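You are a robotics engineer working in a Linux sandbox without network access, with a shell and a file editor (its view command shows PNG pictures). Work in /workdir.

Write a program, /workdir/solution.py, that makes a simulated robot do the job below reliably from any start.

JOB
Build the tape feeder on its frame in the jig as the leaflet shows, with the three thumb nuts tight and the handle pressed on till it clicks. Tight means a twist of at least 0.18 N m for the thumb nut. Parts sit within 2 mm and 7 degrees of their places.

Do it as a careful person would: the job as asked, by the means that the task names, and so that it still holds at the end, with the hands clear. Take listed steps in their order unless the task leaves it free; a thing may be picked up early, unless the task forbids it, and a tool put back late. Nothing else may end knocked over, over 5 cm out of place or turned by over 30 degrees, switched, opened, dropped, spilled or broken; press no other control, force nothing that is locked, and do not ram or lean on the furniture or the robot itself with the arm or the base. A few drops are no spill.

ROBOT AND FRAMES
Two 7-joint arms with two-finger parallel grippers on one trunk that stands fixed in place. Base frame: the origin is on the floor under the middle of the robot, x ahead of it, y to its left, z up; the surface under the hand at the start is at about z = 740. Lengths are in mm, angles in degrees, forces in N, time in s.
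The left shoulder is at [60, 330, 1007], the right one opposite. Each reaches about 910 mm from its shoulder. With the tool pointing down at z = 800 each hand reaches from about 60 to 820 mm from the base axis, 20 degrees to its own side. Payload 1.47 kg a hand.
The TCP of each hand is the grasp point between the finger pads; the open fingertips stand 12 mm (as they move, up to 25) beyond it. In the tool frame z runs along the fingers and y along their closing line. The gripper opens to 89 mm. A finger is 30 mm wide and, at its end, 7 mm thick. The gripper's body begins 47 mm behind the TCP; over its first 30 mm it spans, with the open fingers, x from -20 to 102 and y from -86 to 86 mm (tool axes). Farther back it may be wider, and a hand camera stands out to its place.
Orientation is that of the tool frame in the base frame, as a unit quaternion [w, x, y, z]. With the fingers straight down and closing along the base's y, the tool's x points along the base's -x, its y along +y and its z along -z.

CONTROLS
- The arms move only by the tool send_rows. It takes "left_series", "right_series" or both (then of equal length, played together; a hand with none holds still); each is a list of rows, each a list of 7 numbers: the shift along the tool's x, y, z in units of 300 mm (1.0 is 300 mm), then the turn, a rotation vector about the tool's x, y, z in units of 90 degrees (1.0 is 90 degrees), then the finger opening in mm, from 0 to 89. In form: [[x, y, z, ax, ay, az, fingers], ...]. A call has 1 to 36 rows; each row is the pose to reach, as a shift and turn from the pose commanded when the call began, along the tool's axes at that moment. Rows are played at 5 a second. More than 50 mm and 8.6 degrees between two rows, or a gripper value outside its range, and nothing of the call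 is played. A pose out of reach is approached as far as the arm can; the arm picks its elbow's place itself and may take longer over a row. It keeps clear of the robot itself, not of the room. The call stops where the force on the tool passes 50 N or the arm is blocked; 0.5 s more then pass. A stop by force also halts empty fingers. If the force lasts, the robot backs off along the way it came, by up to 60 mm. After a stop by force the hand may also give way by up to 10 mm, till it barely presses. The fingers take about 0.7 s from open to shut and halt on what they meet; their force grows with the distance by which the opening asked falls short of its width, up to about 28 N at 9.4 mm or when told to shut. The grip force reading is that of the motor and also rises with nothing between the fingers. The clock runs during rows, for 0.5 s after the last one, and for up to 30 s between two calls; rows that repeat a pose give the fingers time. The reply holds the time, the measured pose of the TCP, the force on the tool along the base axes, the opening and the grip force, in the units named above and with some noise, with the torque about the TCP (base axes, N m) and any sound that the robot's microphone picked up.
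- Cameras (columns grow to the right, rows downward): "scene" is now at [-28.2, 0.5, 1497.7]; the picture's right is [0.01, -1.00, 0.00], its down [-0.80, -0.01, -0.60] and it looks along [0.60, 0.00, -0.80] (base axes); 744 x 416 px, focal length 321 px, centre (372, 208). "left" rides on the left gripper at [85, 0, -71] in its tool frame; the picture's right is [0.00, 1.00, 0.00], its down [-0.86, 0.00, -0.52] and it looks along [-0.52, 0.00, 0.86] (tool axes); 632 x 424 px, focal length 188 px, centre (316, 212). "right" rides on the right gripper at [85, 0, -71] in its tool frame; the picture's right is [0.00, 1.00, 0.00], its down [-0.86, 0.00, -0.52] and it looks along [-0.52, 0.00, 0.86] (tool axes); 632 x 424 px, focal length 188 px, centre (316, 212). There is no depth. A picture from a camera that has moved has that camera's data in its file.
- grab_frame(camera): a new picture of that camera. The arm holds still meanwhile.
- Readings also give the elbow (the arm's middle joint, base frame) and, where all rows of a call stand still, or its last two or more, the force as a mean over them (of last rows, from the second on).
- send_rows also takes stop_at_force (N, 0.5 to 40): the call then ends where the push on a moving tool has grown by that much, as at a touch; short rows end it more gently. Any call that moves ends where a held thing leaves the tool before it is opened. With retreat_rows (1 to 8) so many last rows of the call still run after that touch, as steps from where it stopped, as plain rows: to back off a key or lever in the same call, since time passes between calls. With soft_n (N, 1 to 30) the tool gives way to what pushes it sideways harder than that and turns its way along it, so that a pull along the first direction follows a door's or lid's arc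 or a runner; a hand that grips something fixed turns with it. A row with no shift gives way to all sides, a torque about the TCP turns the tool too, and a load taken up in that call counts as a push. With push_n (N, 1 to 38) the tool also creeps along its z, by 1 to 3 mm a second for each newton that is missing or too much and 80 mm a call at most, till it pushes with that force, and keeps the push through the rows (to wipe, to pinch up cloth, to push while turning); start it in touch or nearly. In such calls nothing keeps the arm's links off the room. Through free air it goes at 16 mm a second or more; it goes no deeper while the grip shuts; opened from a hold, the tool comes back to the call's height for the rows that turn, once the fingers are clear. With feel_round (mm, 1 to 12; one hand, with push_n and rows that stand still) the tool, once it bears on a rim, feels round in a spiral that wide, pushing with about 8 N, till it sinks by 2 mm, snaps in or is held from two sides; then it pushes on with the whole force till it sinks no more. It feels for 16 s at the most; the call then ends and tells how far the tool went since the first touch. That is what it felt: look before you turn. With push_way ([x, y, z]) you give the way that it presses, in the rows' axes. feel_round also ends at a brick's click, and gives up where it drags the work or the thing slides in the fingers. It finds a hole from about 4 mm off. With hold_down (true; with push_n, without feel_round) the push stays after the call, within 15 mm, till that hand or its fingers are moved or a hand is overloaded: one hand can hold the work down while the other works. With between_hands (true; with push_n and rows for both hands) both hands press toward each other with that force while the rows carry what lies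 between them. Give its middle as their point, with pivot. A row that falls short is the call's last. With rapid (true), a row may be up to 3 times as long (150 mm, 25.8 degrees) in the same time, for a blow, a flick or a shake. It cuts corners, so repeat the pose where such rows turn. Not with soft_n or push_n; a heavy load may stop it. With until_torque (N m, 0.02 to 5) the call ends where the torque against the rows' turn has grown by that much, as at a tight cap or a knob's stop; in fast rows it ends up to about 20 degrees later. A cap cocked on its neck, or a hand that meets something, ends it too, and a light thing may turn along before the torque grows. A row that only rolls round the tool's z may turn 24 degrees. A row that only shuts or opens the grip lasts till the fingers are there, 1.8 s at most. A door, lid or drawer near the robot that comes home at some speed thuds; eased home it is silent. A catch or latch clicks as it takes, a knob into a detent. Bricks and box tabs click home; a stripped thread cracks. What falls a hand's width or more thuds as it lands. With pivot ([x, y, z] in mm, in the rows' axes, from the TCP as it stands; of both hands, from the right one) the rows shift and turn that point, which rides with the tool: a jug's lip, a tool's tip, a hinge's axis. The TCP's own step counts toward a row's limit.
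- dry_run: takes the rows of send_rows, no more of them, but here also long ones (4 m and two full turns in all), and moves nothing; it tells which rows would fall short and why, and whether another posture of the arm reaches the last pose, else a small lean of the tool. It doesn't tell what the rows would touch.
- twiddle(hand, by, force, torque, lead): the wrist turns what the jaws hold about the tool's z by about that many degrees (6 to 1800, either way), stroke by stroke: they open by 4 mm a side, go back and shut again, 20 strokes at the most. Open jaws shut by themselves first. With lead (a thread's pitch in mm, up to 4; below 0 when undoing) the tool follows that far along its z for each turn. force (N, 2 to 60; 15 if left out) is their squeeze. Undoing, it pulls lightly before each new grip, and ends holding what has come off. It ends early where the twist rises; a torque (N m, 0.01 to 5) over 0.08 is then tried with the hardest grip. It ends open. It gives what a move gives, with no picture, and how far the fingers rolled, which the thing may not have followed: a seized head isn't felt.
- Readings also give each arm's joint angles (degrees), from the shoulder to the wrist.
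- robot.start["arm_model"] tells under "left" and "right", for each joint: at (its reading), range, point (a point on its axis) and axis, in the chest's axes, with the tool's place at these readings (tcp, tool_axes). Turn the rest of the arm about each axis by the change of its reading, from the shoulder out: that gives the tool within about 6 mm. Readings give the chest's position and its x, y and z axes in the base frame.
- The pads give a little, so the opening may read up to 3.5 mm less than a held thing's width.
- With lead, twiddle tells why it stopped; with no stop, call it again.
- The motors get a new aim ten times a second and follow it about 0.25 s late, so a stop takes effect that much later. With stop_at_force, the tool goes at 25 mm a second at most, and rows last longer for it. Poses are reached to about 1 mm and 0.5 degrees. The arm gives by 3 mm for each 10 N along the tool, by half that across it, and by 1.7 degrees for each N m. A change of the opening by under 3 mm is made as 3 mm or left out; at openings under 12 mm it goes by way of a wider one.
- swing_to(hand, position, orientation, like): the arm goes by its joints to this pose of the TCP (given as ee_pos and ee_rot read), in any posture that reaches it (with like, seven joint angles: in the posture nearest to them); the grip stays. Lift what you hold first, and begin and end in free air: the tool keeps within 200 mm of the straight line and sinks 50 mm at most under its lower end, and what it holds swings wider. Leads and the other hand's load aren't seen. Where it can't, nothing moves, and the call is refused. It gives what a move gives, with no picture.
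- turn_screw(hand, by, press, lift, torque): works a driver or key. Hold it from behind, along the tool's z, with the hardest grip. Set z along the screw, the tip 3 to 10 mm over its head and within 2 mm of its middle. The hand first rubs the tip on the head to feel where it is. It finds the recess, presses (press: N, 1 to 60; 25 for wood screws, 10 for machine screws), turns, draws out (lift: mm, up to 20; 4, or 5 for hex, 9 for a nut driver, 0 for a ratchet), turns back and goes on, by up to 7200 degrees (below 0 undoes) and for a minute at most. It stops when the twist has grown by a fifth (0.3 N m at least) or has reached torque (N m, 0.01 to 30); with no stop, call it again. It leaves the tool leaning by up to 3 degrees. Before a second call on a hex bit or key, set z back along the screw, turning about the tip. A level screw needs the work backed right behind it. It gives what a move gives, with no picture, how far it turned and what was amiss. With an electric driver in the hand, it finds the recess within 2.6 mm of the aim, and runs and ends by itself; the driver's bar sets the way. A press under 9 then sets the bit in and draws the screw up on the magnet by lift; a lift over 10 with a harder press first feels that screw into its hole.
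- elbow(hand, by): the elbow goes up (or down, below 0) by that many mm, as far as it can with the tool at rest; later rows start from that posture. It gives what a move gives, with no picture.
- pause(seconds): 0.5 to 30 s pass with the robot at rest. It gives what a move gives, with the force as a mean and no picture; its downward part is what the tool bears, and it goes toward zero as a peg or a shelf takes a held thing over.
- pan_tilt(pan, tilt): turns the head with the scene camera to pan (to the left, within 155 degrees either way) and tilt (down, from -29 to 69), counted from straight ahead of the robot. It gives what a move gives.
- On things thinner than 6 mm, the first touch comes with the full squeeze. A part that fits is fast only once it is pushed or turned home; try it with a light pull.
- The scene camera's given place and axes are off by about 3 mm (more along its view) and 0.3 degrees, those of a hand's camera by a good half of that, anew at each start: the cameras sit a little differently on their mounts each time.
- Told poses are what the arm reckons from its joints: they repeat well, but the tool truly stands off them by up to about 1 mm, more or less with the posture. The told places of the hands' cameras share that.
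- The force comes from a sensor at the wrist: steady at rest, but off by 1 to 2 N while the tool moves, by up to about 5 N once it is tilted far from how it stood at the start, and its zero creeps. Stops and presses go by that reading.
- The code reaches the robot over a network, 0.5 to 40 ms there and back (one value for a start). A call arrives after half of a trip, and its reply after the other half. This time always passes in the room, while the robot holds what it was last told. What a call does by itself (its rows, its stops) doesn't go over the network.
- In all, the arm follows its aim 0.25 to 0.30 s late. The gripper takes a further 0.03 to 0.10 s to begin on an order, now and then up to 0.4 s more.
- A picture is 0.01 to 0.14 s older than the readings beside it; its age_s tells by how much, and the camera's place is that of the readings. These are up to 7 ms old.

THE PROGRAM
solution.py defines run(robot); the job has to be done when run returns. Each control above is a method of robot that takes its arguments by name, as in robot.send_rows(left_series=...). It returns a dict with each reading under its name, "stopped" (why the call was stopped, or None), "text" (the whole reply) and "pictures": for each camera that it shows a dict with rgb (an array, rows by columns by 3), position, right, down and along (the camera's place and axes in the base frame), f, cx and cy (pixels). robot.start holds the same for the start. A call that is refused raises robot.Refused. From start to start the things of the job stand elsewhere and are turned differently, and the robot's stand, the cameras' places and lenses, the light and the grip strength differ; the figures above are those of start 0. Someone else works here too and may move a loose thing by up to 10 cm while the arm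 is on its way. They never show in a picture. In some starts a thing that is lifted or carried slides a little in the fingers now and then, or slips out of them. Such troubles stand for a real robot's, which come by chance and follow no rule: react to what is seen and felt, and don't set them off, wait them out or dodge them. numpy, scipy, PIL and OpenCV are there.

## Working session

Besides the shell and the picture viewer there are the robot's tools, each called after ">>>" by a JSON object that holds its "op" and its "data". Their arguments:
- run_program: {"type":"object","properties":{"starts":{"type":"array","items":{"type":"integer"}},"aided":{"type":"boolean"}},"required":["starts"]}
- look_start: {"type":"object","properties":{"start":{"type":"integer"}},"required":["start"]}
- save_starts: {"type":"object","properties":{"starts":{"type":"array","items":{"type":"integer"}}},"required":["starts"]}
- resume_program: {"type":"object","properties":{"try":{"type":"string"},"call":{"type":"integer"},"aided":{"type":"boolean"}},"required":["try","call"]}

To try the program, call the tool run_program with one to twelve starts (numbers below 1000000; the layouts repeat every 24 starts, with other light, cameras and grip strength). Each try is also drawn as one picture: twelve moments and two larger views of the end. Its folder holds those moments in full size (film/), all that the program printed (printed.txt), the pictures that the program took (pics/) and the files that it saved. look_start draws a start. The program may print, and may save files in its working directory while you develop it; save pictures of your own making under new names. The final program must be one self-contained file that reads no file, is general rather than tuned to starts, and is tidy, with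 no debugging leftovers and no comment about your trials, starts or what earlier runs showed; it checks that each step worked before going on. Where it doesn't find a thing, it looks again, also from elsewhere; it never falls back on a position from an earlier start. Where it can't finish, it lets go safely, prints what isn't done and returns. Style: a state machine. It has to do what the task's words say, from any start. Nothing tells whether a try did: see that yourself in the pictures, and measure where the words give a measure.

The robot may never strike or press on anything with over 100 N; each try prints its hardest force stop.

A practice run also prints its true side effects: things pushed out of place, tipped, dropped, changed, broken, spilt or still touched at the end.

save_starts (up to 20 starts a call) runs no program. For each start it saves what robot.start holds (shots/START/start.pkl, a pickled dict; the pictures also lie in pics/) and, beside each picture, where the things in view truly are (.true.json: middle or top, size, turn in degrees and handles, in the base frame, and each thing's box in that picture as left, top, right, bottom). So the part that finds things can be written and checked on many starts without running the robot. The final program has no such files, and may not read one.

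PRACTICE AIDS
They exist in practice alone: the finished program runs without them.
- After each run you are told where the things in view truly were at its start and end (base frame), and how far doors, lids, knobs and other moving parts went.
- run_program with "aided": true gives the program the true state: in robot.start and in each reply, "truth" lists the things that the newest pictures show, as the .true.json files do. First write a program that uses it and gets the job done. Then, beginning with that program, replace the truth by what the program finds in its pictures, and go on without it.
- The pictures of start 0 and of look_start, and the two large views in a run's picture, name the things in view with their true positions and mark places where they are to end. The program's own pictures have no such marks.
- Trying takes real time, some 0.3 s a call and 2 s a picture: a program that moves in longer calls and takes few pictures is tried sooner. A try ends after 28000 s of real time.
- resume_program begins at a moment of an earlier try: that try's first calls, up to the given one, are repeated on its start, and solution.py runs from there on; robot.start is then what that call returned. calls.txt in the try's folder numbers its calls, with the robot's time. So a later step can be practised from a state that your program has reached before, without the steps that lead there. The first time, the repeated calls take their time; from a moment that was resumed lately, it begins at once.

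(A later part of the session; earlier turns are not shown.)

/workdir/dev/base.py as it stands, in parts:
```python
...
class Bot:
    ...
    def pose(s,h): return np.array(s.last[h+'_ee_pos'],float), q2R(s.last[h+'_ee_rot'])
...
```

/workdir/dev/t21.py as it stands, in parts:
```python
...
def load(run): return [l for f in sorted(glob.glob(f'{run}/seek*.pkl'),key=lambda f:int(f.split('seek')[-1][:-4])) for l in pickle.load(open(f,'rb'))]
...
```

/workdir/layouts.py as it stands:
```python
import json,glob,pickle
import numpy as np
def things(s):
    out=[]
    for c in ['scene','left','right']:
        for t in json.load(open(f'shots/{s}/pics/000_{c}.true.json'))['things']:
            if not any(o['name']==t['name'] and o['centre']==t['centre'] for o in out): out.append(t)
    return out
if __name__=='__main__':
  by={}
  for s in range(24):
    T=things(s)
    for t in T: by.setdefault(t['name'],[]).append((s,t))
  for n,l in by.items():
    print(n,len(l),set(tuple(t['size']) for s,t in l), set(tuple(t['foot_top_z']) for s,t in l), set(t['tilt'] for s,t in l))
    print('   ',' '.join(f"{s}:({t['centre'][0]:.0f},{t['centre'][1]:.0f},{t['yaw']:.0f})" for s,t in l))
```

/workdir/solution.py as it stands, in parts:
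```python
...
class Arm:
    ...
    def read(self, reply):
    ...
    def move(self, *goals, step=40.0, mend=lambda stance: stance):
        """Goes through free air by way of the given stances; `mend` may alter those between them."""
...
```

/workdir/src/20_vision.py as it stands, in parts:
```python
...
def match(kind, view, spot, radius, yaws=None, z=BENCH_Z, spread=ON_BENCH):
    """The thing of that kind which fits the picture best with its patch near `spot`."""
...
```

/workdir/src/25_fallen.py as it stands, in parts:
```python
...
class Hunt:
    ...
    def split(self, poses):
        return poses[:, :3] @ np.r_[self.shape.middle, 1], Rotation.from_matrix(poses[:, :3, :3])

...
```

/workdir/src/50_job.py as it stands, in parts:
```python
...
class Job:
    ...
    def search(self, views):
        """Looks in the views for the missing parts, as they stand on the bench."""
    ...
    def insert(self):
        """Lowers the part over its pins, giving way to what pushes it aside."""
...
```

>>> {"op": "run_program", "data": {"starts": [84,85,86,87,88,89]}}

```text
start 84: the program ran to its end; ended at 834 s after 544 calls; force stops 0; side effects: none; picture: runs/027_start84/film.png
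truly, at the start (base frame, mm): white gear middle [532.0, 332.0, 751.0], turned 106.0 degrees; yellow gear middle [677.0, 371.0, 747.0], turned -71.0 degrees; sprocket wheel middle [437.0, 106.0, 745.0], turned 52.0 degrees; stepper drive middle [553.0, 423.0, 751.0], turned -103.0 degrees; feeder control card middle [680.0, 471.0, 746.0], turned 89.0 degrees; guide roller middle [795.0, 506.0, 750.0], turned 14.0 degrees; guide roller middle [352.0, 193.0, 750.0], turned -35.0 degrees; peel wheel middle [540.0, -258.0, 749.0], turned 115.0 degrees; pinch wheel middle [624.0, -201.0, 749.0], turned -150.0 degrees; latch lever middle [709.0, -173.0, 749.0], turned 58.0 degrees; feeder side cover middle [707.0, 74.0, 748.0], turned -87.0 degrees; thumb nut middle [502.0, -135.0, 747.0], turned -37.0 degrees; thumb nut middle [336.0, -58.0, 747.0], turned -109.0 degrees; thumb nut middle [376.0, -122.0, 747.0], turned 111.0 degrees; feeder handle middle [453.0, -33.0, 753.0], turned -180.0 degrees; feeder frame middle [576.0, 98.0, 766.0], turned -90.0 degrees
truly, at the end (base frame, mm): white gear middle [561.0, 191.0, 762.0], turned 110.0 degrees; yellow gear middle [566.0, 221.0, 764.0], turned -106.0 degrees; sprocket wheel middle [591.0, 242.0, 768.0], turned 51.0 degrees; stepper drive middle [561.0, 164.0, 763.0], turned -90.0 degrees; feeder control card middle [559.0, 92.0, 763.0], turned -90.0 degrees; guide roller middle [605.0, 127.0, 762.0], turned 12.0 degrees; guide roller middle [603.0, 180.0, 762.0], turned -37.0 degrees; peel wheel middle [601.0, 32.0, 761.0], turned 140.0 degrees; pinch wheel middle [601.0, 2.0, 761.0], turned -107.0 degrees; latch lever middle [551.0, -15.0, 761.0], turned -90.0 degrees; feeder side cover middle [576.0, 118.0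, 782.0], turned -90.0 degrees; thumb nut middle [544.0, 260.0, 784.0], turned -52.0 degrees; thumb nut middle [608.0, 80.0, 784.0], turned -168.0 degrees; thumb nut middle [577.0, -24.0, 784.0], turned 101.0 degrees; feeder handle middle [602.0, -57.0, 765.0], turned -90.0 degrees
white gear fitted
yellow gear fitted
sprocket wheel fitted
stepper drive fitted
control card fitted
guide roller fitted
guide roller fitted
latch lever fitted
pinch wheel fitted
peel wheel fitted
side cover fitted
INSPECT: the left arm did not get through: 
thumb nut fitted
thumb nut fitted
thumb nut fitted
handle fitted
done

start 85: the program ran to its end; ended at 822 s after 545 calls; force stops 0; side effects: none; picture: runs/027_start85/film.png
truly, at the start (base frame, mm): white gear middle [425.0, 377.0, 751.0], turned -117.0 degrees; yellow gear middle [394.0, 31.0, 747.0], turned -4.0 degrees; sprocket wheel middle [356.0, 112.0, 745.0], turned 151.0 degrees; stepper drive middle [518.0, 304.0, 751.0], turned -133.0 degrees; feeder control card middle [682.0, 291.0, 746.0], turned -50.0 degrees; guide roller middle [482.0, 372.0, 750.0], turned -27.0 degrees; guide roller middle [778.0, 233.0, 750.0], turned 98.0 degrees; peel wheel middle [463.0, -14.0, 749.0], turned -132.0 degrees; pinch wheel middle [777.0, -255.0, 749.0], turned -34.0 degrees; latch lever middle [618.0, -355.0, 749.0], turned 74.0 degrees; feeder side cover middle [710.0, -16.0, 748.0], turned -86.0 degrees; thumb nut middle [439.0, -295.0, 747.0], turned 124.0 degrees; thumb nut middle [524.0, -330.0, 747.0], turned 96.0 degrees; thumb nut middle [481.0, -223.0, 747.0], turned -54.0 degrees; feeder handle middle [679.0, -316.0, 753.0], turned 177.0 degrees; feeder frame middle [576.0, -2.0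, 766.0], turned -90.0 degrees
truly, at the end (base frame, mm): white gear middle [561.0, 91.0, 762.0], turned -119.0 degrees; yellow gear middle [566.0, 121.0, 764.0], turned -14.0 degrees; sprocket wheel middle [591.0, 141.0, 768.0], turned 165.0 degrees; stepper drive middle [561.0, 64.0, 763.0], turned -90.0 degrees; feeder control card middle [559.0, -9.0, 763.0], turned -90.0 degrees; guide roller middle [603.0, 79.0, 762.0], turned -27.0 degrees; peel wheel middle [601.0, -69.0, 761.0], turned -128.0 degrees; pinch wheel middle [601.0, -98.0, 761.0], turned -7.0 degrees; latch lever middle [551.0, -116.0, 761.0], turned -90.0 degrees; feeder side cover middle [576.0, 19.0, 782.0], turned -90.0 degrees; thumb nut middle [608.0, -20.0, 784.0], turned 114.0 degrees; thumb nut middle [577.0, -124.0, 784.0], turned 84.0 degrees; thumb nut middle [544.0, 160.0, 784.0], turned -60.0 degrees; feeder handle middle [602.0, -157.0, 765.0], turned -90.0 degrees
white gear fitted
yellow gear fitted
sprocket wheel fitted
stepper drive fitted
control card fitted
guide roller fitted
guide roller fitted
latch lever fitted
pinch wheel fitted
peel wheel fitted
side cover fitted
INSPECT: the left arm did not get through: 
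thumb nut fitted
thumb nut fitted
thumb nut fitted
handle fitted
done

start 86: the program ran to its end; ended at 1220 s after 685 calls; force stops 0; side effects: none; picture: runs/027_start86/film.png
truly, at the start (base frame, mm): white gear middle [478.0, 48.0, 751.0], turned 60.0 degrees; yellow gear middle [647.0, 457.0, 747.0], turned -78.0 degrees; sprocket wheel middle [385.0, 288.0, 745.0], turned -33.0 degrees; stepper drive middle [806.0, 426.0, 751.0], turned 58.0 degrees; feeder control card middle [627.0, 581.0, 746.0], turned -64.0 degrees; guide roller middle [631.0, 337.0, 750.0], turned -20.0 degrees; guide roller middle [781.0, 300.0, 750.0], turned -108.0 degrees; peel wheel middle [442.0, -224.0, 749.0], turned 9.0 degrees; pinch wheel middle [745.0, -137.0, 749.0], turned -29.0 degrees; latch lever middle [459.0, -63.0, 749.0], turned -93.0 degrees; feeder side cover middle [710.0, 116.0, 748.0], turned -93.0 degrees; thumb nut middle [636.0, -210.0, 747.0], turned 157.0 degrees; thumb nut middle [591.0, -290.0, 747.0], turned -61.0 degrees; thumb nut middle [565.0, -158.0, 747.0], turned -7.0 degrees; feeder handle middle [913.0, -221.0, 753.0], turned -41.0 degrees; feeder frame middle [576.0, 98.0, 766.0], turned -90.0 degrees
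truly, at the end (base frame, mm): white gear middle [561.0, 191.0, 762.0], turned 64.0 degrees; yellow gear middle [566.0, 221.0, 764.0], turned -129.0 degrees; sprocket wheel middle [590.0, 242.0, 768.0], turned -33.0 degrees; stepper drive middle [561.0, 164.0, 763.0], turned -90.0 degrees; feeder control card middle [559.0, 92.0, 763.0], turned -90.0 degrees; guide roller middle [602.0, 180.0, 762.0], turned -24.0 degrees; peel wheel middle [600.0, 32.0, 761.0], turned 35.0 degrees; latch lever middle [550.0, -15.0, 761.0], turned -91.0 degrees; feeder side cover middle [576.0, 119.0, 782.0], turned -90.0 degrees; thumb nut middle [608.0, 80.0, 784.0], turned 143.0 degrees; thumb nut middle [577.0, -24.0, 784.0], turned -78.0 degrees; thumb nut middle [544.0, 260.0, 784.0], turned -18.0 degrees; feeder handle middle [912.0, -217.0, 753.0], turned -43.0 degrees
white gear fitted
yellow gear fitted
sprocket wheel fitted
stepper drive fitted
control card fitted
guide roller fitted
the guide roller has been moved
guide roller fitted
latch lever fitted
pinch wheel fitted
peel wheel fitted
side cover fitted
INSPECT: the left arm did not get through: 
thumb nut fitted
thumb nut fitted
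thumb nut fitted
GRASP: the fingers missed the handle
GRASP: the fingers missed the handle
GRASP: the fingers missed the handle
GRASP: the fingers missed the handle
GRASP: the fingers missed the handle
GRASP: the fingers missed the handle
GRASP: the fingers missed the handle
GRASP: the fingers missed the handle
not done: handle

start 87: the program ran to its end; ended at 866 s after 562 calls; force stops 0; side effects: none; picture: runs/027_start87/film.png
truly, at the start (base frame, mm): white gear middle [644.0, 308.0, 751.0], turned -7.0 degrees; yellow gear middle [738.0, 388.0, 747.0], turned -166.0 degrees; sprocket wheel middle [493.0, 228.0, 745.0], turned 83.0 degrees; stepper drive middle [776.0, 220.0, 751.0], turned 18.0 degrees; feeder control card middle [881.0, 245.0, 746.0], turned 27.0 degrees; guide roller middle [641.0, 153.0, 750.0], turned -46.0 degrees; guide roller middle [503.0, 343.0, 750.0], turned -142.0 degrees; peel wheel middle [555.0, -397.0, 749.0], turned -81.0 degrees; pinch wheel middle [774.0, -316.0, 749.0], turned 169.0 degrees; latch lever middle [674.0, -324.0, 749.0], turned 4.0 degrees; feeder side cover middle [763.0, -80.0, 748.0], turned -83.0 degrees; thumb nut middle [818.0, -444.0, 747.0], turned -6.0 degrees; thumb nut middle [516.0, -198.0, 747.0], turned 48.0 degrees; thumb nut middle [657.0, -424.0, 747.0], turned 6.0 degrees; feeder handle middle [632.0, -501.0, 753.0], turned -67.0 degrees; feeder frame middle [626.0, -52.0, 766.0], turned -90.0 degrees
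truly, at the end (base frame, mm): white gear middle [611.0, 41.0, 762.0], turned -7.0 degrees; yellow gear middle [616.0, 71.0, 764.0], turned 157.0 degrees; sprocket wheel middle [641.0, 92.0, 768.0], turned 83.0 degrees; stepper drive middle [611.0, 14.0, 763.0], turned -90.0 degrees; feeder control card middle [609.0, -58.0, 763.0], turned -90.0 degrees; guide roller middle [653.0, 30.0, 762.0], turned -144.0 degrees; peel wheel middle [651.0, -118.0, 761.0], turned -41.0 degrees; latch lever middle [601.0, -166.0, 761.0], turned -90.0 degrees; feeder side cover middle [626.0, -32.0, 782.0], turned -90.0 degrees; thumb nut middle [627.0, -175.0, 784.0], turned -18.0 degrees; thumb nut middle [594.0, 109.0, 784.0], turned 37.0 degrees; thumb nut middle [658.0, -70.0, 784.0], turned -14.0 degrees; feeder handle middle [652.0, -207.0, 765.0], turned 90.0 degrees
white gear fitted
yellow gear fitted
sprocket wheel fitted
stepper drive fitted
control card fitted
guide roller fitted
guide roller fitted
latch lever fitted
pinch wheel fitted
peel wheel fitted
side cover fitted
thumb nut fitted
thumb nut fitted
thumb nut fitted
handle fitted
done

start 88: the program ran to its end; ended at 1125 s after 653 calls; force stops 0; side effects: none; picture: runs/027_start88/film.png
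truly, at the start (base frame, mm): white gear middle [459.0, 174.0, 751.0], turned 87.0 degrees; yellow gear middle [542.0, 441.0, 747.0], turned -152.0 degrees; sprocket wheel middle [534.0, 277.0, 745.0], turned 95.0 degrees; stepper drive middle [376.0, 275.0, 751.0], turned 172.0 degrees; feeder control card middle [748.0, 300.0, 746.0], turned 65.0 degrees; guide roller middle [542.0, 362.0, 750.0], turned -7.0 degrees; guide roller middle [886.0, 392.0, 750.0], turned 116.0 degrees; peel wheel middle [436.0, -365.0, 749.0], turned 109.0 degrees; pinch wheel middle [594.0, -289.0, 749.0], turned 170.0 degrees; latch lever middle [762.0, -387.0, 749.0], turned 141.0 degrees; feeder side cover middle [708.0, -41.0, 748.0], turned 91.0 degrees; thumb nut middle [589.0, -351.0, 747.0], turned 124.0 degrees; thumb nut middle [495.0, -63.0, 747.0], turned -16.0 degrees; thumb nut middle [463.0, -140.0, 747.0], turned 146.0 degrees; feeder handle middle [844.0, -287.0, 753.0], turned 72.0 degrees; feeder frame middle [576.0, -2.0, 766.0], turned -90.0 degrees
truly, at the end (base frame, mm): white gear middle [561.0, 93.0, 762.0], turned 82.0 degrees; yellow gear middle [566.0, 122.0, 764.0], turned 160.0 degrees; sprocket wheel middle [590.0, 143.0, 768.0], turned 95.0 degrees; stepper drive middle [561.0, 65.0, 763.0], turned -90.0 degrees; feeder control card middle [559.0, -7.0, 763.0], turned -90.0 degrees; guide roller middle [602.0, 81.0, 762.0], turned -9.0 degrees; guide roller middle [604.0, 29.0, 762.0], turned 121.0 degrees; peel wheel middle [600.0, -67.0, 761.0], turned 152.0 degrees; pinch wheel middle [600.0, -97.0, 761.0], turned 175.0 degrees; latch lever middle [550.0, -115.0, 761.0], turned -90.0 degrees; feeder side cover middle [575.0, 20.0, 782.0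], turned -90.0 degrees; thumb nut middle [608.0, -20.0, 784.0], turned 116.0 degrees; thumb nut middle [577.0, -124.0, 784.0], turned -14.0 degrees; thumb nut middle [544.0, 160.0, 784.0], turned 132.0 degrees; feeder handle middle [845.0, -287.0, 753.0], turned 77.0 degrees
white gear fitted
yellow gear fitted
sprocket wheel fitted
stepper drive fitted
control card fitted
guide roller fitted
guide roller fitted
latch lever fitted
pinch wheel fitted
peel wheel fitted
side cover fitted
thumb nut fitted
thumb nut fitted
thumb nut fitted
GRASP: the fingers missed the handle
GRASP: the fingers missed the handle
GRASP: the fingers missed the handle
GRASP: the fingers missed the handle
GRASP: the fingers missed the handle
GRASP: the fingers missed the handle
GRASP: the fingers missed the handle
GRASP: the fingers missed the handle
not done: handle

start 89: the program ran to its end; ended at 909 s after 580 calls; force stops 0; side effects: none; picture: runs/027_start89/film.png
truly, at the start (base frame, mm): white gear middle [473.0, 447.0, 751.0], turned -26.0 degrees; yellow gear middle [709.0, 471.0, 747.0], turned -23.0 degrees; sprocket wheel middle [660.0, 401.0, 745.0], turned -93.0 degrees; stepper drive middle [733.0, 251.0, 751.0], turned -135.0 degrees; feeder control card middle [369.0, 173.0, 746.0], turned 157.0 degrees; guide roller middle [584.0, 275.0, 750.0], turned -8.0 degrees; guide roller middle [742.0, 328.0, 750.0], turned 174.0 degrees; peel wheel middle [396.0, -188.0, 749.0], turned 130.0 degrees; pinch wheel middle [436.0, -93.0, 749.0], turned -117.0 degrees; latch lever middle [624.0, -356.0, 749.0], turned 11.0 degrees; feeder side cover middle [747.0, 46.0, 748.0], turned 87.0 degrees; thumb nut middle [720.0, -264.0, 747.0], turned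 -46.0 degrees; thumb nut middle [770.0, -334.0, 747.0], turned 53.0 degrees; thumb nut middle [780.0, -272.0, 747.0], turned -133.0 degrees; feeder handle middle [522.0, -288.0, 753.0], turned 50.0 degrees; feeder frame middle [576.0, -2.0, 766.0], turned -90.0 degrees
truly, at the end (base frame, mm): white gear middle [561.0, 91.0, 762.0], turned -31.0 degrees; yellow gear middle [566.0, 121.0, 764.0], turned -71.0 degrees; sprocket wheel middle [591.0, 142.0, 768.0], turned -93.0 degrees; stepper drive middle [561.0, 64.0, 763.0], turned -90.0 degrees; feeder control card middle [559.0, -9.0, 763.0], turned -90.0 degrees; guide roller middle [605.0, 28.0, 762.0], turned -10.0 degrees; guide roller middle [603.0, 80.0, 762.0], turned 169.0 degrees; peel wheel middle [602.0, -68.0, 761.0], turned 146.0 degrees; pinch wheel middle [602.0, -98.0, 761.0], turned -103.0 degrees; latch lever middle [552.0, -116.0, 761.0], turned -90.0 degrees; feeder side cover middle [576.0, 19.0, 782.0], turned -90.0 degrees; thumb nut middle [544.0, 160.0, 784.0], turned -73.0 degrees; thumb nut middle [608.0, -20.0, 784.0], turned 41.0 degrees; thumb nut middle [577.0, -124.0, 784.0], turned -140.0 degrees; feeder handle middle [602.0, -157.0, 765.0], turned 90.0 degrees
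white gear fitted
yellow gear fitted
sprocket wheel fitted
stepper drive fitted
control card fitted
guide roller fitted
guide roller fitted
latch lever fitted
pinch wheel fitted
peel wheel fitted
side cover fitted
thumb nut fitted
thumb nut fitted
thumb nut fitted
handle fitted
done
```

```bash
cd /workdir; python dev/sm.py 027 | cut -c1-400; for s in 86 88; do awk '/^PLAN handle/{on=1} on' runs/027_start$s/trace.txt | head -32 | cut -c1-260; done
```

```text
027_start84 t834 done 
  thumb nut: #279 INSPECT! left arm did not get through:   [502 -134 747] lean1 s1.73 w25.6 0>0
027_start85 t822 done 
  thumb nut: #275 INSPECT! left arm did not get through:   [481 -223 746] lean1 s1.69 w25.6 0>0
027_start86 t1220 not done: handle 
  stepper drive: [690 331 751] lean1 s1.82 w27.5 0>0
  thumb nut: #293 INSPECT! left arm did not get through:   [566 -158 747] lean2 s1.68 w25.6 0>0
  handle: #543 GRASP! fingers missed handle (last fit 0.94 z740.0) [915 -222 752] lean0 s1.38 w38.0 57>57 #560 GRASP! fingers missed handle (last fit 0.96 z740.0) [913 -221 752] lean0 s1.36 w38.0 57>57 #578 GRASP! fingers missed handle (last fit 0.87 z740.0) [913 -221 752] lean0 s1.36 w38.0 57>57 #596 GRASP! fingers missed handle (last fit 0.93 z740.0) [915 -221 751] lean0 s1.34 w38.0 57>57 #614 G
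027_start87 t866 done 
  thumb nut: [720 -300 746] lean0 s1.74 w25.6 0>0
027_start88 t1125 not done: handle 
  handle: #522 GRASP! fingers missed handle (last fit 0.93 z740.0) [844 -287 752] lean0 s1.85 w38.0 57>57 #539 GRASP! fingers missed handle (last fit 0.93 z740.0) [843 -286 753] lean0 s1.85 w38.0 57>57 #556 GRASP! fingers missed handle (last fit 0.92 z740.0) [842 -287 753] lean0 s1.83 w38.0 57>57 #574 GRASP! fingers missed handle (last fit 0.94 z740.0) [845 -287 752] lean0 s1.83 w38.0 57>57 #591 G
027_start89 t909 done 
  side cover: [750 210 748] lean0 s1.44 w14.1 0>0
  thumb nut: [690 -210 747] lean0 s1.68 w25.6 0>0
PLAN handle
  plan right cost 11.6 w38.0 [903.3 -229.7 772.7 217.2 57.0 0.0] [711.8 -159.5 772.7 229.2 57.0 0.0] part [913.3 -222.1] 139.2 score 0.97
INSPECT handle
  535 t830 26 r  p[903.6 -228.6 834.7] F[0.8 -0.3 -0.4] T[0.06 0.04 0.04] w88.8/0.0 j7 -68.7  
  536 t831 elbow r {'hand': 'right', 'by': 300} p[903.7 -229.0 835.2] F[0.4 -0.1 -0.4] T[0.04 0.01 -0.02] w88.8/0.0 j7 -75.5  
  537 pic 114 right
  plan right cost 11.7 w38.0 [904.0 -228.8 772.7 217.2 57.0 0.0] [711.8 -159.5 772.7 229.2 57.0 0.0] part [914.0 -221.3] 139.2 score 0.97
GRASP handle
  538 t839 4 r  p[904.5 -228.8 800.4] F[0.7 0.1 0.2] T[-0.02 0.09 0.00] w56.9/0.0 j7 -77.6  
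  539 t841 elbow r {'hand': 'right', 'by': 300} p[904.4 -227.3 800.6] F[0.6 -0.3 0.5] T[-0.04 0.12 0.01] w56.9/0.1 j7 -86.5  
  540 t843 9 r {'stop_at_force': 6} p[904.5 -228.4 772.9] F[0.8 0.3 0.3] T[-0.05 0.11 -0.02] w56.9/0.0 j7 -87.2  
  541 pic 115 right
  542 t844 1 r  p[904.4 -228.5 772.9] F[0.7 0.2 0.2] T[-0.03 0.10 -0.01] w41.5/27.7 j7 -87.2  
  543 t845 1 r  p[904.4 -228.5 772.9] F[0.6 0.3 0.1] T[-0.04 0.08 -0.03] w41.5/28.1 j7 -87.2  
  !! SETBACK the fingers missed the handle (last fit 0.94 z740.0)
RECOVER handle
  544 t847 3 r  p[904.4 -228.5 772.8] F[0.7 0.3 0.3] T[-0.04 0.10 -0.03] w47.2/0.1 j7 -87.2  
  545 t848 3 r  p[903.8 -229.0 830.3] F[0.8 0.0 -0.3] T[0.02 0.04 0.00] w47.2/0.2 j7 -84.5  
SEEK handle
  546 t853 24 r  p[649.9 -220.9 830.4] F[0.3 -0.1 -0.1] T[0.02 0.03 -0.03] w88.8/0.1 j7 -86.3  
  547 pic 116 right
  548 t856 12 r  p[649.3 -221.6 829.9] F[0.5 0.0 -0.1] T[0.00 0.04 -0.03] w88.8/0.1 j7 -2.6  
  549 pic 117 right
  550 t859 12 r  p[649.6 -221.2 829.9] F[-0.2 0.4 0.0] T[-0.07 -0.06 -0.03] w88.8/0.0 j7 80.2  
  551 t860 elbow r {'hand': 'right', 'by': 300} p[649.6 -220.5 830.0] F[0.2 0.0 0.1] T[-0.01 0.01 -0.03] w88.8/0.2 j7 85.0  
  552 pic 118 right
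  located [915 -222 752] lean0 s1.38 ; [915 -222 752] lean0 s1.38 [0.32 0.72 -1.00 0.95]
  plan right cost 11.7 w38.0 [904.7 -229.5 772.7 217.2 57.0 0.0] [711.8 -159.5 772.7 229.2 57.0 0.0] part [914.7 -221.9] -40.8 score 0.00
INSPECT handle
  553 t877 30 r  p[905.4 -229.3 834.6] F[0.7 -0.3 0.5] T[-0.02 0.13 0.02] w88.8/0.0 j7 -38.0  
  554 t879 elbow r {'hand': 'right', 'by': 300} p[904.9 -229.2 835.3] F[0.7 -0.1 -0.2] T[0.01 0.05 0.00] w88.8/0.1 j7 -84.5  
  555 pic 119 right
PLAN handle
  plan right cost 10.6 w38.0 [831.4 -285.3 772.7 174.6 57.0 -0.0] [708.0 -206.2 772.7 162.6 57.0 0.0] part [843.8 -286.5] 72.6 score 0.94
INSPECT handle
  516 t810 26 r  p[831.6 -285.1 834.7] F[-1.2 0.6 1.0] T[-0.04 0.02 -0.06] w88.3/0.0 j7 -42.2  
  517 pic 103 right
  plan right cost 10.7 w38.0 [831.9 -285.6 772.7 173.9 57.0 0.0] [708.1 -206.1 772.7 161.9 57.0 0.0] part [844.4 -286.9] 71.9 score 0.91
GRASP handle
  518 t815 4 r  p[831.8 -286.0 800.8] F[-1.1 0.8 1.0] T[-0.05 0.03 -0.07] w56.4/0.1 j7 -39.5  
  519 t817 8 r {'stop_at_force': 6} p[832.2 -285.6 773.3] F[-0.9 0.7 1.1] T[-0.04 0.05 -0.06] w56.4/0.0 j7 -38.0  
  520 pic 104 right
  521 t819 1 r  p[832.1 -285.1 773.4] F[-0.5 1.2 3.4] T[-0.07 0.06 -0.07] w41.6/27.6 j7 -41.3  
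  522 t819 1 r  p[832.1 -285.2 773.4] F[-0.5 1.3 3.6] T[-0.07 0.05 -0.08] w41.6/27.8 j7 -41.3  
  !! SETBACK the fingers missed the handle (last fit 0.93 z740.0)
RECOVER handle
  523 t821 3 r  p[832.1 -285.0 772.4] F[-0.8 0.6 0.9] T[-0.04 0.04 -0.06] w47.2/0.0 j7 -41.2  
  524 t822 3 r  p[831.5 -285.6 830.6] F[-0.9 0.6 1.0] T[-0.04 0.04 -0.05] w47.2/0.1 j7 -44.1  
SEEK handle
  525 t828 24 r  p[663.9 -287.5 830.0] F[-1.0 0.4 0.6] T[-0.05 -0.15 0.01] w88.3/0.0 j7 62.8  
  526 t830 elbow r {'hand': 'right', 'by': 300} p[664.3 -287.6 830.6] F[-1.1 -0.1 0.4] T[-0.02 -0.17 0.01] w88.3/0.0 j7 84.5  
  527 pic 105 right
  528 t833 12 r  p[664.0 -286.6 829.9] F[-1.0 0.2 0.7] T[-0.03 -0.15 0.00] w88.3/0.2 j7 1.4  
  529 pic 106 right
  530 t836 12 r  p[664.1 -286.8 829.8] F[-0.9 0.3 0.7] T[-0.05 -0.15 0.00] w88.3/0.1 j7 -81.4  
  531 pic 107 right
  located [844 -287 752] lean0 s1.85 ; [844 -287 752] lean0 s1.84 [0.42 1.00 -0.75 0.99]
  plan right cost 10.6 w38.0 [831.4 -285.3 772.7 173.7 57.0 0.0] [708.1 -206.1 772.7 161.7 57.0 0.0] part [843.9 -286.6] 71.7 score 0.00
INSPECT handle
  532 t849 26 r  p[831.7 -285.3 834.7] F[-0.8 0.5 1.0] T[-0.03 0.05 -0.06] w88.3/0.0 j7 -73.1  
  533 t850 elbow r {'hand': 'right', 'by': 300} p[831.6 -285.0 834.7] F[-1.0 0.8 1.1] T[-0.06 0.03 -0.07] w88.3/0.0 j7 -45.5  
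  534 pic 108 right
  plan right cost 10.7 w38.0 [832.2 -284.8 772.7 174.1 57.0 0.0] [708.1 -206.1 772.7 162.1 57.0 0.0] part [844.7 -286.1] 72.1 score 0.87
GRASP handle
```

```bash
cd /workdir && for s in 84 85 86; do grep -B9 -A6 "SETBACK the left arm" runs/027_start$s/trace.txt | cut -c1-170; echo; done
```

```text
  276 t390 2 l  p[575.6 117.6 852.7] F[0.2 -0.1 0.3] T[0.01 0.02 0.00] w19.0/0.1 j7 -31.6  
  277 t391 3 l  p[575.6 117.5 852.7] F[0.3 -0.2 0.3] T[0.02 0.05 0.00] w88.7/0.0 j7 -31.6  
  278 pic 84 left
  seat [0.33 0.42 1.29 0.05 0.04 -0.04]
  checked [0.45 0.66 -0.33 0.25 -0.15 -0.07] score 0.92
PLAN thumb nut
  plan left cost 0.1 w25.6 [502.3 -135.3 769.1 161.4 0.0 0.0] [543.5 259.4 805.5 164.9 -0.0 0.0] part [502.3 -135.3] -3.6 score 0.98
INSPECT thumb nut
  279 t393 10 l  p[515.6 -90.6 834.3] F[0.3 -0.2 0.5] T[0.02 0.02 -0.01] w88.7/0.0 j7 45.9  {'left hand out of reach, approached as far as the arm can': 'row 8 (row 8: jo
  !! SETBACK the left arm did not get through:  (last fit 0.92 z773.1)
RECOVER thumb nut
  280 t394 elbow l {'hand': 'left', 'by': 300} p[515.6 -90.6 834.7] F[0.3 -0.2 0.3] T[0.01 0.04 -0.01] w88.7/0.1 j7 45.9  
  281 t395 elbow l {'hand': 'left', 'by': 300} p[515.6 -90.6 834.6] F[0.2 -0.3 0.2] T[0.02 0.02 0.00] w88.7/0.1 j7 45.9  
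SEEK thumb nut
  282 t399 19 l  p[339.1 560.2 948.0] F[0.3 -0.1 0.2] T[0.01 0.04 0.00] w88.7/0.0 j7 18.2  
  283 t402 elbow l {'hand': 'left', 'by': 300} p[339.6 559.7 948.2] F[0.3 0.0 0.2] T[-0.01 0.04 0.00] w88.7/0.0 j7 -35.3  

  272 t373 2 l  p[576.2 18.5 856.1] F[-1.0 0.9 0.3] T[-0.10 -0.15 0.09] w20.3/0.1 j7 -31.0  
  273 t375 3 l  p[576.0 18.7 856.1] F[-0.6 1.1 0.5] T[-0.13 -0.11 0.07] w88.7/0.1 j7 -31.0  
  274 pic 84 left
  seat [-0.75 -0.04 1.26 0.05 0.06 -0.00]
  checked [-0.34 0.41 -0.01 -0.20 0.21 -0.12] score 0.86
PLAN thumb nut
  plan left cost 0.1 w25.6 [480.7 -222.4 769.1 153.7 0.0 0.0] [544.4 160.1 805.5 164.9 -0.0 0.0] part [480.7 -222.4] 3.7 score 0.87
INSPECT thumb nut
  275 t377 12 l  p[518.7 -125.4 841.3] F[-0.5 1.0 0.1] T[-0.13 -0.08 0.01] w88.7/0.1 j7 27.6  {'left hand out of reach, approached as far as the arm can': 'row 7 (row 7: 
  !! SETBACK the left arm did not get through:  (last fit 0.86 z773.4)
RECOVER thumb nut
  276 t378 elbow l {'hand': 'left', 'by': 300} p[518.8 -125.3 841.4] F[-0.7 1.1 -0.1] T[-0.17 -0.10 0.01] w88.7/0.0 j7 27.5  
  277 t379 elbow l {'hand': 'left', 'by': 300} p[518.8 -125.3 841.4] F[-0.6 1.0 -0.2] T[-0.15 -0.09 0.02] w88.7/0.1 j7 27.5  
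SEEK thumb nut
  278 t383 19 l  p[337.3 560.1 951.3] F[-0.2 0.2 0.0] T[-0.03 -0.02 0.01] w88.7/0.0 j7 17.0  
  279 t385 elbow l {'hand': 'left', 'by': 300} p[337.7 559.7 950.7] F[0.3 0.7 0.0] T[-0.10 0.05 0.00] w88.7/0.1 j7 -27.1  

  290 t413 2 l  p[576.4 120.2 852.0] F[-0.1 -0.2 -0.4] T[0.01 0.01 -0.03] w19.2/0.0 j7 -43.2  
  291 t415 3 l  p[576.4 120.1 852.0] F[-0.4 -0.2 -0.3] T[0.01 -0.04 -0.03] w88.8/0.0 j7 -43.2  
  292 pic 92 left
  seat [-0.37 -0.50 1.23 0.05 0.13 0.07]
  checked [-0.59 0.14 0.05 -0.03 -0.08 0.11] score 0.90
PLAN thumb nut
  plan left cost 0.5 w25.6 [565.0 -158.4 769.1 162.8 -0.0 0.0] [544.4 259.6 805.5 164.9 -0.0 0.0] part [565.0 -158.4] -2.2 score 0.88
INSPECT thumb nut
  293 t417 10 l  p[569.3 -63.4 838.7] F[-0.2 0.2 -0.3] T[-0.05 -0.01 -0.01] w88.8/0.0 j7 27.6  {'left hand out of reach, approached as far as the arm can': 'row 7 (row 7:
  !! SETBACK the left arm did not get through:  (last fit 0.90 z773.4)
RECOVER thumb nut
  294 t418 elbow l {'hand': 'left', 'by': 300} p[569.5 -63.3 838.5] F[0.0 0.0 -0.2] T[-0.01 0.01 -0.01] w88.8/0.1 j7 27.4  
  295 t418 elbow l {'hand': 'left', 'by': 300} p[569.6 -63.3 838.5] F[-0.3 0.0 -0.3] T[-0.02 -0.02 -0.01] w88.8/0.2 j7 27.4  
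SEEK thumb nut
  296 t423 18 l  p[338.0 559.4 950.4] F[0.1 0.1 -0.4] T[-0.05 0.03 -0.02] w88.8/0.0 j7 18.1  
  297 t425 elbow l {'hand': 'left', 'by': 300} p[338.5 558.8 950.1] F[0.0 0.0 -0.2] T[-0.03 0.03 -0.02] w88.8/0.0 j7 -30.5  
```

```bash
cd /workdir && grep -h "out of reach" runs/02[5-7]*/trace.txt | sed 's/F\[.*j7/j7/' | cut -c1-330; python - <<'E'
import sys; sys.path.insert(0,'dev')
import layouts
for t in layouts.things(0): print(t['name'],t.get('size'),end='; ')
E
echo; python - <<'E'
import glob,re,collections
W=collections.defaultdict(list)
for d in sorted(glob.glob('/workdir/runs/02[5-7]*/trace.txt')):
    w=None
    for l in open(d):
        if re.match('[A-Z_]+ ',l): st,_,part=l.strip().partition(' '); got=False
        if l.startswith('  plan'): w=l.split()[4]
        m=re.search(r' w([\d.]+)/([\d.]+) ',l)
        if st=='GRASP' and m and float(m[2])>15 and not got: W[part,w].append(float(m[1])); got=True
for k in sorted(W): print(k,len(W[k]),min(W[k]),sorted(W[k])[len(W[k])//2],max(W[k]))
E
```

```text
  279 t393 10 l  p[515.6 -90.6 834.3] j7 45.9  {'left hand out of reach, approached as far as the arm can': 'row 8 (row 8: joint 1 at its end (1 is at the shoulder); short by 17.0 mm and 5.0 degrees)'}
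  275 t377 12 l  p[518.7 -125.4 841.3] j7 27.6  {'left hand out of reach, approached as far as the arm can': 'row 7 (row 7: joint 1 at its end (1 is at the shoulder); short by 10.0 mm and 3.0 degrees)'}
  293 t417 10 l  p[569.3 -63.4 838.7] j7 27.6  {'left hand out of reach, approached as far as the arm can': 'row 7 (row 7: joint 1 at its end (1 is at the shoulder); short by 33.0 mm and 8.0 degrees)'}
white gear [41.0, 41.0, 21.0]; yellow gear [43.0, 43.0, 14.0]; sprocket wheel [47.0, 47.0, 10.0]; stepper drive [28.0, 51.0, 21.0]; feeder control card [70.0, 40.0, 13.0]; guide roller [14.0, 14.0, 20.0]; guide roller [14.0, 14.0, 20.0]; peel wheel [36.0, 36.0, 17.0]; pinch wheel [22.0, 22.0, 17.0]; latch lever [90.0, 20.0, 19.0]; feeder side cover [306.0, 100.0, 17.0]; thumb nut [26.0, 26.0, 14.0]; thumb nut [26.0, 26.0, 14.0]; thumb nut [26.0, 26.0, 14.0]; feeder handle [38.0, 22.0, 26.0]; feeder frame [352.0, 102.0, 37.0]; 
('control card', 'w14') 1 14.0 14.0 14.0
('control card', 'w14.0') 27 13.9 14.0 14.1
('control card', 'w26') 1 26.0 26.0 26.0
('control card', 'w26.0') 3 25.8 26.0 26.0
('guide roller', 'w14') 8 13.5 13.9 14.0
('guide roller', 'w14.0') 3 13.6 13.9 13.9
('guide roller', 'w14.1') 52 13.5 13.9 14.1
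('guide roller', 'w20') 1 20.9 20.9 20.9
('handle', 'w22.1') 20 21.8 22.0 22.1
('handle', 'w38') 3 38.0 38.1 38.2
('handle', 'w38.0') 19 38.1 41.5 41.6
('latch lever', 'w12.0') 25 11.9 12.0 12.1
('latch lever', 'w14') 8 15.1 15.1 15.5
('latch lever', 'w14.0') 44 14.8 14.9 15.2
('peel wheel', 'w36') 4 35.2 35.6 36.1
('peel wheel', 'w36.0') 21 35.3 35.9 36.1
('pinch wheel', 'w22') 3 21.6 21.9 21.9
('pinch wheel', 'w22.1') 23 21.4 21.9 22.1
('side cover', 'w14') 1 14.1 14.1 14.1
('side cover', 'w14.1') 11 13.9 14.0 14.1
('side cover', 'w60') 1 60.0 60.0 60.0
('side cover', 'w60.0') 11 59.8 60.1 60.1
('sprocket wheel', 'w46') 1 46.8 46.8 46.8
('sprocket wheel', 'w46.7') 28 45.9 46.8 46.9
('stepper drive', 'w10') 1 10.8 10.8 10.8
('stepper drive', 'w10.4') 2 10.6 10.9 10.9
('stepper drive', 'w27.5') 53 27.5 27.9 28.1
('stepper drive', 'w28') 9 27.7 28.1 28.1
('stepper drive', 'w8.0') 1 8.9 8.9 8.9
('thumb nut', 'w10') 1 10.9 10.9 10.9
('thumb nut', 'w25') 12 25.5 25.7 26.1
('thumb nut', 'w25.6') 75 25.5 25.7 26.1
('white gear', 'w14.7') 32 14.7 14.8 15.0
('white gear', 'w15') 1 14.8 14.8 14.8
('white gear', 'w15.4') 1 15.2 15.2 15.2
('white gear', 'w42') 1 40.3 40.3 40.3
('white gear', 'w42.4') 1 40.5 40.5 40.5
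('yellow gear', 'w14.7') 29 14.7 14.8 15.0
('yellow gear', 'w15') 3 14.8 14.8 14.9
('yellow gear', 'w44') 1 42.2 42.2 42.2
```

```bash
cd /workdir && python - <<'E'
import pickle
s=pickle.load(open('shots/0/start.pkl','rb'))
for side in ('left','right'):
  m=s['arm_model'][side]
  for j in m['joints'] if 'joints' in m else m: print(side,j)
E
for s in 84 85 86; do grep -A26 "SETBACK the left arm" runs/027_start$s/trace.txt | grep -E "plan|^[A-Z]| l  p" | tail -8| cut -c1-150; echo; done; grep -h "plan left" runs/02[5-7]*/trace.txt | sed 's/.*\] \[//' >/dev/null; grep -hE "plan (left|right)" runs/02[0-7]*/trace.txt | python -c "
import sys,re
o=set()
for l in sys.stdin:
    side=l.split()[1]; sg=1 if side=='left' else -1
    for g in re.findall(r'\[(.*?)\]',l)[:2]:
        v=[float(x) for x in g.split()]
        if v[1]*sg<-90: o.add((side[0],round(v[0],-1),round(v[1],-1)))
print(sorted(o))"; ls dev
```

```text
left at
left range
left point
left axis
left slides
left tcp
left tool_axes
right at
right range
right point
right axis
right slides
right tcp
right tool_axes
SEEK thumb nut
  282 t399 19 l  p[339.1 560.2 948.0] F[0.3 -0.1 0.2] T[0.01 0.04 0.00] w88.7/0.0 j7 18.2  
  plan left cost 0.1 w25.6 [501.8 -134.5 769.1 155.8 -0.0 0.0] [543.5 259.4 805.5 164.9 -0.0 0.0] part [501.8 -134.5] 50.8 score 0.00
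INSPECT thumb nut
  293 t426 20 l  p[501.8 -134.1 831.7] F[0.5 0.0 0.1] T[0.00 0.07 0.00] w88.7/0.0 j7 33.8  
  plan left cost 0.1 w25.6 [503.0 -135.3 769.1 164.9 -0.0 0.0] [543.5 259.4 805.5 164.9 -0.0 0.0] part [503.0 -135.3] -0.1 score 0.98
GRASP thumb nut
  296 t428 5 l  p[502.5 -135.7 797.4] F[0.4 -0.4 0.5] T[0.07 0.06 0.00] w34.7/0.0 j7 38.9  

SEEK thumb nut
  278 t383 19 l  p[337.3 560.1 951.3] F[-0.2 0.2 0.0] T[-0.03 -0.02 0.01] w88.7/0.0 j7 17.0  
  plan left cost 0.1 w25.6 [480.6 -222.9 769.1 160.9 -0.0 0.0] [544.4 160.1 805.5 164.9 -0.0 0.0] part [480.6 -222.9] 10.9 score 0.00
INSPECT thumb nut
  290 t409 22 l  p[480.2 -222.8 830.2] F[-0.7 0.5 0.2] T[-0.08 -0.09 0.01] w88.7/0.1 j7 38.5  
  plan left cost 0.1 w25.6 [481.9 -222.8 769.1 163.5 0.0 0.0] [544.4 160.1 805.5 164.9 -0.0 0.0] part [481.9 -222.8] -1.5 score 0.84
GRASP thumb nut
  292 t411 4 l  p[482.4 -222.3 797.1] F[-0.3 0.6 0.1] T[-0.09 -0.05 0.00] w34.8/0.0 j7 41.0  

  296 t423 18 l  p[338.0 559.4 950.4] F[0.1 0.1 -0.4] T[-0.05 0.03 -0.02] w88.8/0.0 j7 18.1  
  plan left cost 0.5 w25.6 [565.6 -157.7 769.1 160.2 -0.0 0.0] [544.4 259.6 805.5 164.9 -0.0 0.0] part [565.6 -157.7] 130.2 score 0.00
INSPECT thumb nut
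  307 t449 21 l  p[566.5 -157.6 830.6] F[0.2 0.4 -0.3] T[-0.10 0.06 -0.01] w88.8/0.1 j7 28.5  
  plan left cost 0.5 w25.6 [565.0 -157.3 769.1 162.6 -0.0 -0.0] [544.4 259.6 805.5 164.9 -0.0 0.0] part [565.0 -157.3] -2.4 score 0.91
GRASP thumb nut
  309 t450 4 l  p[565.5 -157.3 797.4] F[-0.2 -0.1 -0.1] T[-0.02 -0.01 -0.02] w34.8/0.0 j7 31.3  
  312 t454 1 l  p[565.5 -157.0 768.8] F[0.1 0.1 -0.4] T[-0.03 0.04 -0.01] w25.6/27.7 j7 31.4  

[('l', 340.0, -260.0), ('l', 380.0, -190.0), ('l', 410.0, -160.0), ('l', 420.0, -170.0), ('l', 420.0, -140.0), ('l', 430.0, -190.0), ('l', 430.0, -170.0), ('l', 430.0, -150.0), ('l', 430.0, -140.0), ('l', 430.0, -110.0), ('l', 450.0, -180.0), ('l', 450.0, -150.0), ('l', 450.0, -120.0), ('l', 450.0, -90.0), ('l', 460.0, -140.0), ('l', 480.0, -220.0), ('l', 480.0, -140.0), ('l', 500.0, -140.0), ('l', 500.0, -130.0), ('l', 510.0, -170.0), ('l', 520.0, -200.0), ('l', 550.0, -150.0), ('l', 560.0, -160.0), ('l', 560.0, -110.0), ('l', 570.0, -160.0), ('l', 580.0, -140.0), ('l', 600.0, -200.0), ('r', 330.0, 200.0), ('r', 340.0, 110.0), ('r', 370.0, 170.0), ('r', 370.0, 190.0), ('r', 380.0, 220.0), ('r', 390.0, 270.0), ('r', 400.0, 100.0), ('r', 400.0, 120.0), ('r', 420.0, 190.0), ('r', 430.0, 150.0), ('r', 430.0, 240.0), ('r', 450.0, 150.0), ('r', 460.0, 110.0), ('r', 460.0, 170.0), ('r', 480.0, 120.0), ('r', 480.0, 200.0), ('r', 490.0, 130.0), ('r', 490.0, 150.0), ('r', 500.0, 100.0), ('r', 520.0, 110.0), ('r', 520.0, 160.0), ('r', 540.0, 160.0), ('r', 550.0, 160.0), ('r', 560.0, 90.0), ('r', 560.0, 110.0), ('r', 570.0, 170.0), ('r', 590.0, 90.0), ('r', 590.0, 110.0)]
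base.py
drop.py
e1.py
e2.py
e3.py
e4.py
e5.py
e6.py
ed.py
fit.py
frame0.pkl
frame1.pkl
g1.py
g2.py
g3.py
g4.py
g5.py
geo.py
hook.py
lib.py
pv.py
sk.py
skip.py
sm.py
t1.py
t10.py
t11.py
t12.py
t13.py
t14.py
t15.py
t16.py
t17.py
t18.py
t19.py
t2.py
t20.py
t21.py
t22.py
t23.py
t24.py
t3.py
t4.py
t5.py
t6.py
t7.py
t8.py
t9.py
tr.py
under.py
v.py
```

```bash
cd /workdir && python - <<'E'
import pickle
s=pickle.load(open('shots/0/start.pkl','rb'))
for side in ('left','right'):
  m=s['arm_model'][side]
  for k in ('at','range','point','axis'): print(side,k,m[k])
E
awk '/^PLAN side/{on=1} /^PLAN thumb/{exit} on' runs/027_start84/trace.txt | grep -v "pic\|track\|seat" | sed 's/F\[.*\] w/w/' | cut -c1-150; sed -n 275,282p runs/027_start84/calls.txt | cut -c1-200; cat dev/skip.py
```

```text
left at [34.0, -30.02, -16.06, 124.09, -7.99, 85.01, -159.28]
left range [[-175.0, 175.0], [-116.0, 118.0], [-175.0, 175.0], [-3.0, 181.0], [-175.0, 175.0], [-95.0, 178.0], [-175.0, 175.0]]
left point [[60.0, 330.0, 0.0], [60.0, 330.0, 0.0], [-61.5, 412.0, 253.7], [-17.2, 399.6, 278.9], [312.0, 286.7, 325.5], [312.0, 286.7, 325.5], [383.1, 259.8, 228.5]]
left axis [[0.0, 0.0, -1.0], [0.5592, 0.829, 0.0], [0.4148, -0.2798, -0.8658], [0.3388, 0.9306, -0.1384], [-0.9318, 0.3522, 0.0872], [0.3536, 0.9354, 0.0001], [0.0001, -0.0001, 1.0]]
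right at [39.85, -7.37, -10.28, 112.57, -1.47, 74.71, -150.02]
right range [[-175.0, 175.0], [-116.0, 118.0], [-175.0, 175.0], [-3.0, 181.0], [-175.0, 175.0], [-95.0, 178.0], [-175.0, 175.0]]
right point [[60.0, -330.0, 0.0], [60.0, -330.0, 0.0], [31.1, -354.1, 290.6], [76.5, -328.5, 297.2], [381.1, -154.6, 281.5], [381.1, -154.6, 281.5], [447.0, -116.7, 184.5]]
right axis [[0.0, 0.0, 1.0], [-0.6408, 0.7677, 0.0], [-0.0985, -0.0823, 0.9917], [-0.4947, 0.8688, 0.0229], [0.8352, 0.4825, -0.2641], [-0.5007, 0.8656, -0.0019], [0.0007, -0.0018, -1.0]]
PLAN side cover
  plan left cost 0.6 w14.1 [706.9 72.9 770.2 93.0 -0.0 -0.0] [575.3 118.4 803.6 89.9 -0.0 0.0] part [706.9 72.9] -87.0 score 0.66
INSPECT side cover
  256 t364 20 r  p[340.8 -560.0 951.8] w88.4/0.0 j7 -32.1  
  257 t365 elbow r {'hand': 'right', 'by': 300} p[340.8 -560.0 951.8] w88.4/0.0 j7 -31.6  
  258 t370 19 l  p[707.1 72.7 831.5] w88.7/0.1 j7 -44.9  
  259 t371 elbow l {'hand': 'left', 'by': 300} p[707.0 72.3 831.8] w88.7/0.1 j7 -45.0  
  plan left cost 0.6 w14.1 [706.9 72.8 770.2 93.2 0.0 -0.0] [575.3 118.4 803.6 89.9 -0.0 0.0] part [706.9 72.8] -86.8 score 0.73
GRASP side cover
  261 t372 4 l  p[706.6 72.6 797.8] w22.8/0.1 j7 -43.4  
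  262 t373 elbow l {'hand': 'left', 'by': 300} p[706.6 72.6 798.3] w22.8/0.0 j7 -43.9  
  263 t375 8 l {'stop_at_force': 6} p[706.5 72.6 769.4] w22.8/0.1 j7 -43.5  
  265 t376 1 l  p[706.5 72.5 769.6] w13.9/28.3 j7 -43.5  
  held [0.56 -0.42 -29.61 0.39 0.12 179.94] score 0.63 moved [-0.38 -0.06 -0.00 -0.00 0.00 0.04]
CARRY side cover
  267 t378 3 l {'stop_at_force': 12} p[706.5 72.6 781.5] w13.9/28.3 j7 -43.7  
  268 t380 11 l  p[574.9 117.9 830.4] w13.9/27.6 j7 -30.9  
ALIGN side cover
  goal [576.06 117.80 803.49 89.87 -0.01 -0.03]
  270 t382 2 l  p[575.2 117.7 822.7] w13.9/27.7 j7 -30.7  
  goal [575.73 117.43 803.97 89.98 -0.21 -0.10]
  272 t383 2 l  p[576.3 117.3 819.3] w13.9/27.8 j7 -30.3  
INSERT side cover
  273 t386 12 l {'stop_at_force': 5} p[575.7 116.9 803.8] w13.9/27.7 j7 -30.0  
  274 t387 3 l  p[575.5 117.3 802.3] w19.0/0.0 j7 -29.5  
  275 t388 4 l  p[575.7 117.2 826.5] w19.0/0.0 j7 -30.2  
CHECK side cover
  276 t390 2 l  p[575.6 117.6 852.7] w19.0/0.1 j7 -31.6  
  277 t391 3 l  p[575.6 117.5 852.7] w88.7/0.0 j7 -31.6  
  checked [0.45 0.66 -0.33 0.25 -0.15 -0.07] score 0.92
275 388.5 s send_rows
276 389.5 s send_rows
277 390.7 s send_rows
278 390.7 s grab_frame
279 393.1 s send_rows
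280 394.0 s elbow
281 394.9 s elbow
282 399.3 s send_rows
def PREPARE(job):
    import os
    orient=job.orient
    def o():
        r=orient()
        for st in job.todo[:SKIP]: job.fitted.append(Thing(st.kind,job.frame.pose@st.seat))
        del job.todo[:SKIP]
        return r
    job.orient=o
```

```bash
cd /workdir && cp solution.py /tmp/sol_027.py && cat src/[0-8]*.py > solution.py && cat >> solution.py <<'E'

def run(robot):
    arm=Arm(robot,'left')
    def p(t): print(t,np.round(arm.pose[:3,3]),arm.joints,arm.stop[:60])
    p('start'); print(robot.start['left_elbow'],robot.start['right_joint angles'])
    arm.read(robot.elbow(hand='left',by=300)); p('elbow')
    for y in (60,0,-60,-130):
        try: arm.move(np.array([540,y,840,140,0,0.]))
        except Setback as e: print(e)
        p('move')
E
```

```text
(no output)
```

>>> {"op": "resume_program", "data": {"try": "027_start84", "call": 277}}

```text
start 84: the program ran to its end; ended at 398 s after 5 calls; force stops 0; side effects: none; picture: runs/028_start84/film.png
truly, at the start (base frame, mm): white gear middle [532.0, 332.0, 751.0], turned 106.0 degrees; yellow gear middle [677.0, 371.0, 747.0], turned -71.0 degrees; sprocket wheel middle [437.0, 106.0, 745.0], turned 52.0 degrees; stepper drive middle [553.0, 423.0, 751.0], turned -103.0 degrees; feeder control card middle [680.0, 471.0, 746.0], turned 89.0 degrees; guide roller middle [795.0, 506.0, 750.0], turned 14.0 degrees; guide roller middle [352.0, 193.0, 750.0], turned -35.0 degrees; peel wheel middle [540.0, -258.0, 749.0], turned 115.0 degrees; pinch wheel middle [624.0, -201.0, 749.0], turned -150.0 degrees; latch lever middle [709.0, -173.0, 749.0], turned 58.0 degrees; feeder side cover middle [707.0, 74.0,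 748.0], turned -87.0 degrees; thumb nut middle [502.0, -135.0, 747.0], turned -37.0 degrees; thumb nut middle [336.0, -58.0, 747.0], turned -109.0 degrees; thumb nut middle [376.0, -122.0, 747.0], turned 111.0 degrees; feeder handle middle [453.0, -33.0, 753.0], turned -180.0 degrees; feeder frame middle [576.0, 98.0, 766.0], turned -90.0 degrees
truly, at the end (base frame, mm): white gear middle [561.0, 191.0, 762.0], turned 110.0 degrees; yellow gear middle [566.0, 221.0, 764.0], turned -106.0 degrees; sprocket wheel middle [591.0, 241.0, 768.0], turned 51.0 degrees; stepper drive middle [561.0, 164.0, 763.0], turned -90.0 degrees; feeder control card middle [559.0, 92.0, 763.0], turned -90.0 degrees; guide roller middle [605.0, 128.0, 762.0], turned 12.0 degrees; guide roller middle [602.0, 180.0, 762.0], turned -37.0 degrees; peel wheel middle [601.0, 32.0, 761.0], turned 141.0 degrees; pinch wheel middle [601.0, 2.0, 761.0], turned -107.0 degrees; latch lever middle [551.0, -15.0, 761.0], turned -90.0 degrees; feeder side cover middle [576.0, 118.0, 782.0], turned -90.0 degrees; thumb nut middle [502.0, -135.0, 747.0], turned -37.0 degrees; thumb nut middle [336.0, -58.0, 747.0], turned -109.0 degrees; thumb nut middle [376.0, -122.0, 747.0], turned 111.0 degrees; feeder handle middle [453.0, -33.0, 753.0], turned -180.0 degrees; feeder frame middle [576.0, 98.0, 766.0], turned -90.0 degrees
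start [575. 117. 853.] [144.5, -59.5, -100.4, 100.6, -61.2, 75.8, -31.6] 
[299.1, 437.0, 1148.0] [-15.7, -21.1, -21.7, 139.1, -8.9, 61.0, -31.6]
elbow [576. 117. 852.] [169.0, -29.4, -141.6, 104.3, -22.3, 54.0, -52.9] 
move [540.  60. 840.] [163.3, -36.8, -126.0, 105.3, -35.4, 56.9, 12.5] 
move [541.  -0. 840.] [170.1, -45.6, -122.7, 95.7, -42.3, 63.3, 20.0] 
move [541. -60. 840.] [175.7, -58.7, -113.5, 84.1, -54.9, 73.4, 28.2] 
the left arm did not get through: 
move [541. -80. 840.] [175.4, -78.7, -91.0, 78.4, -78.8, 91.2, 34.1]
```

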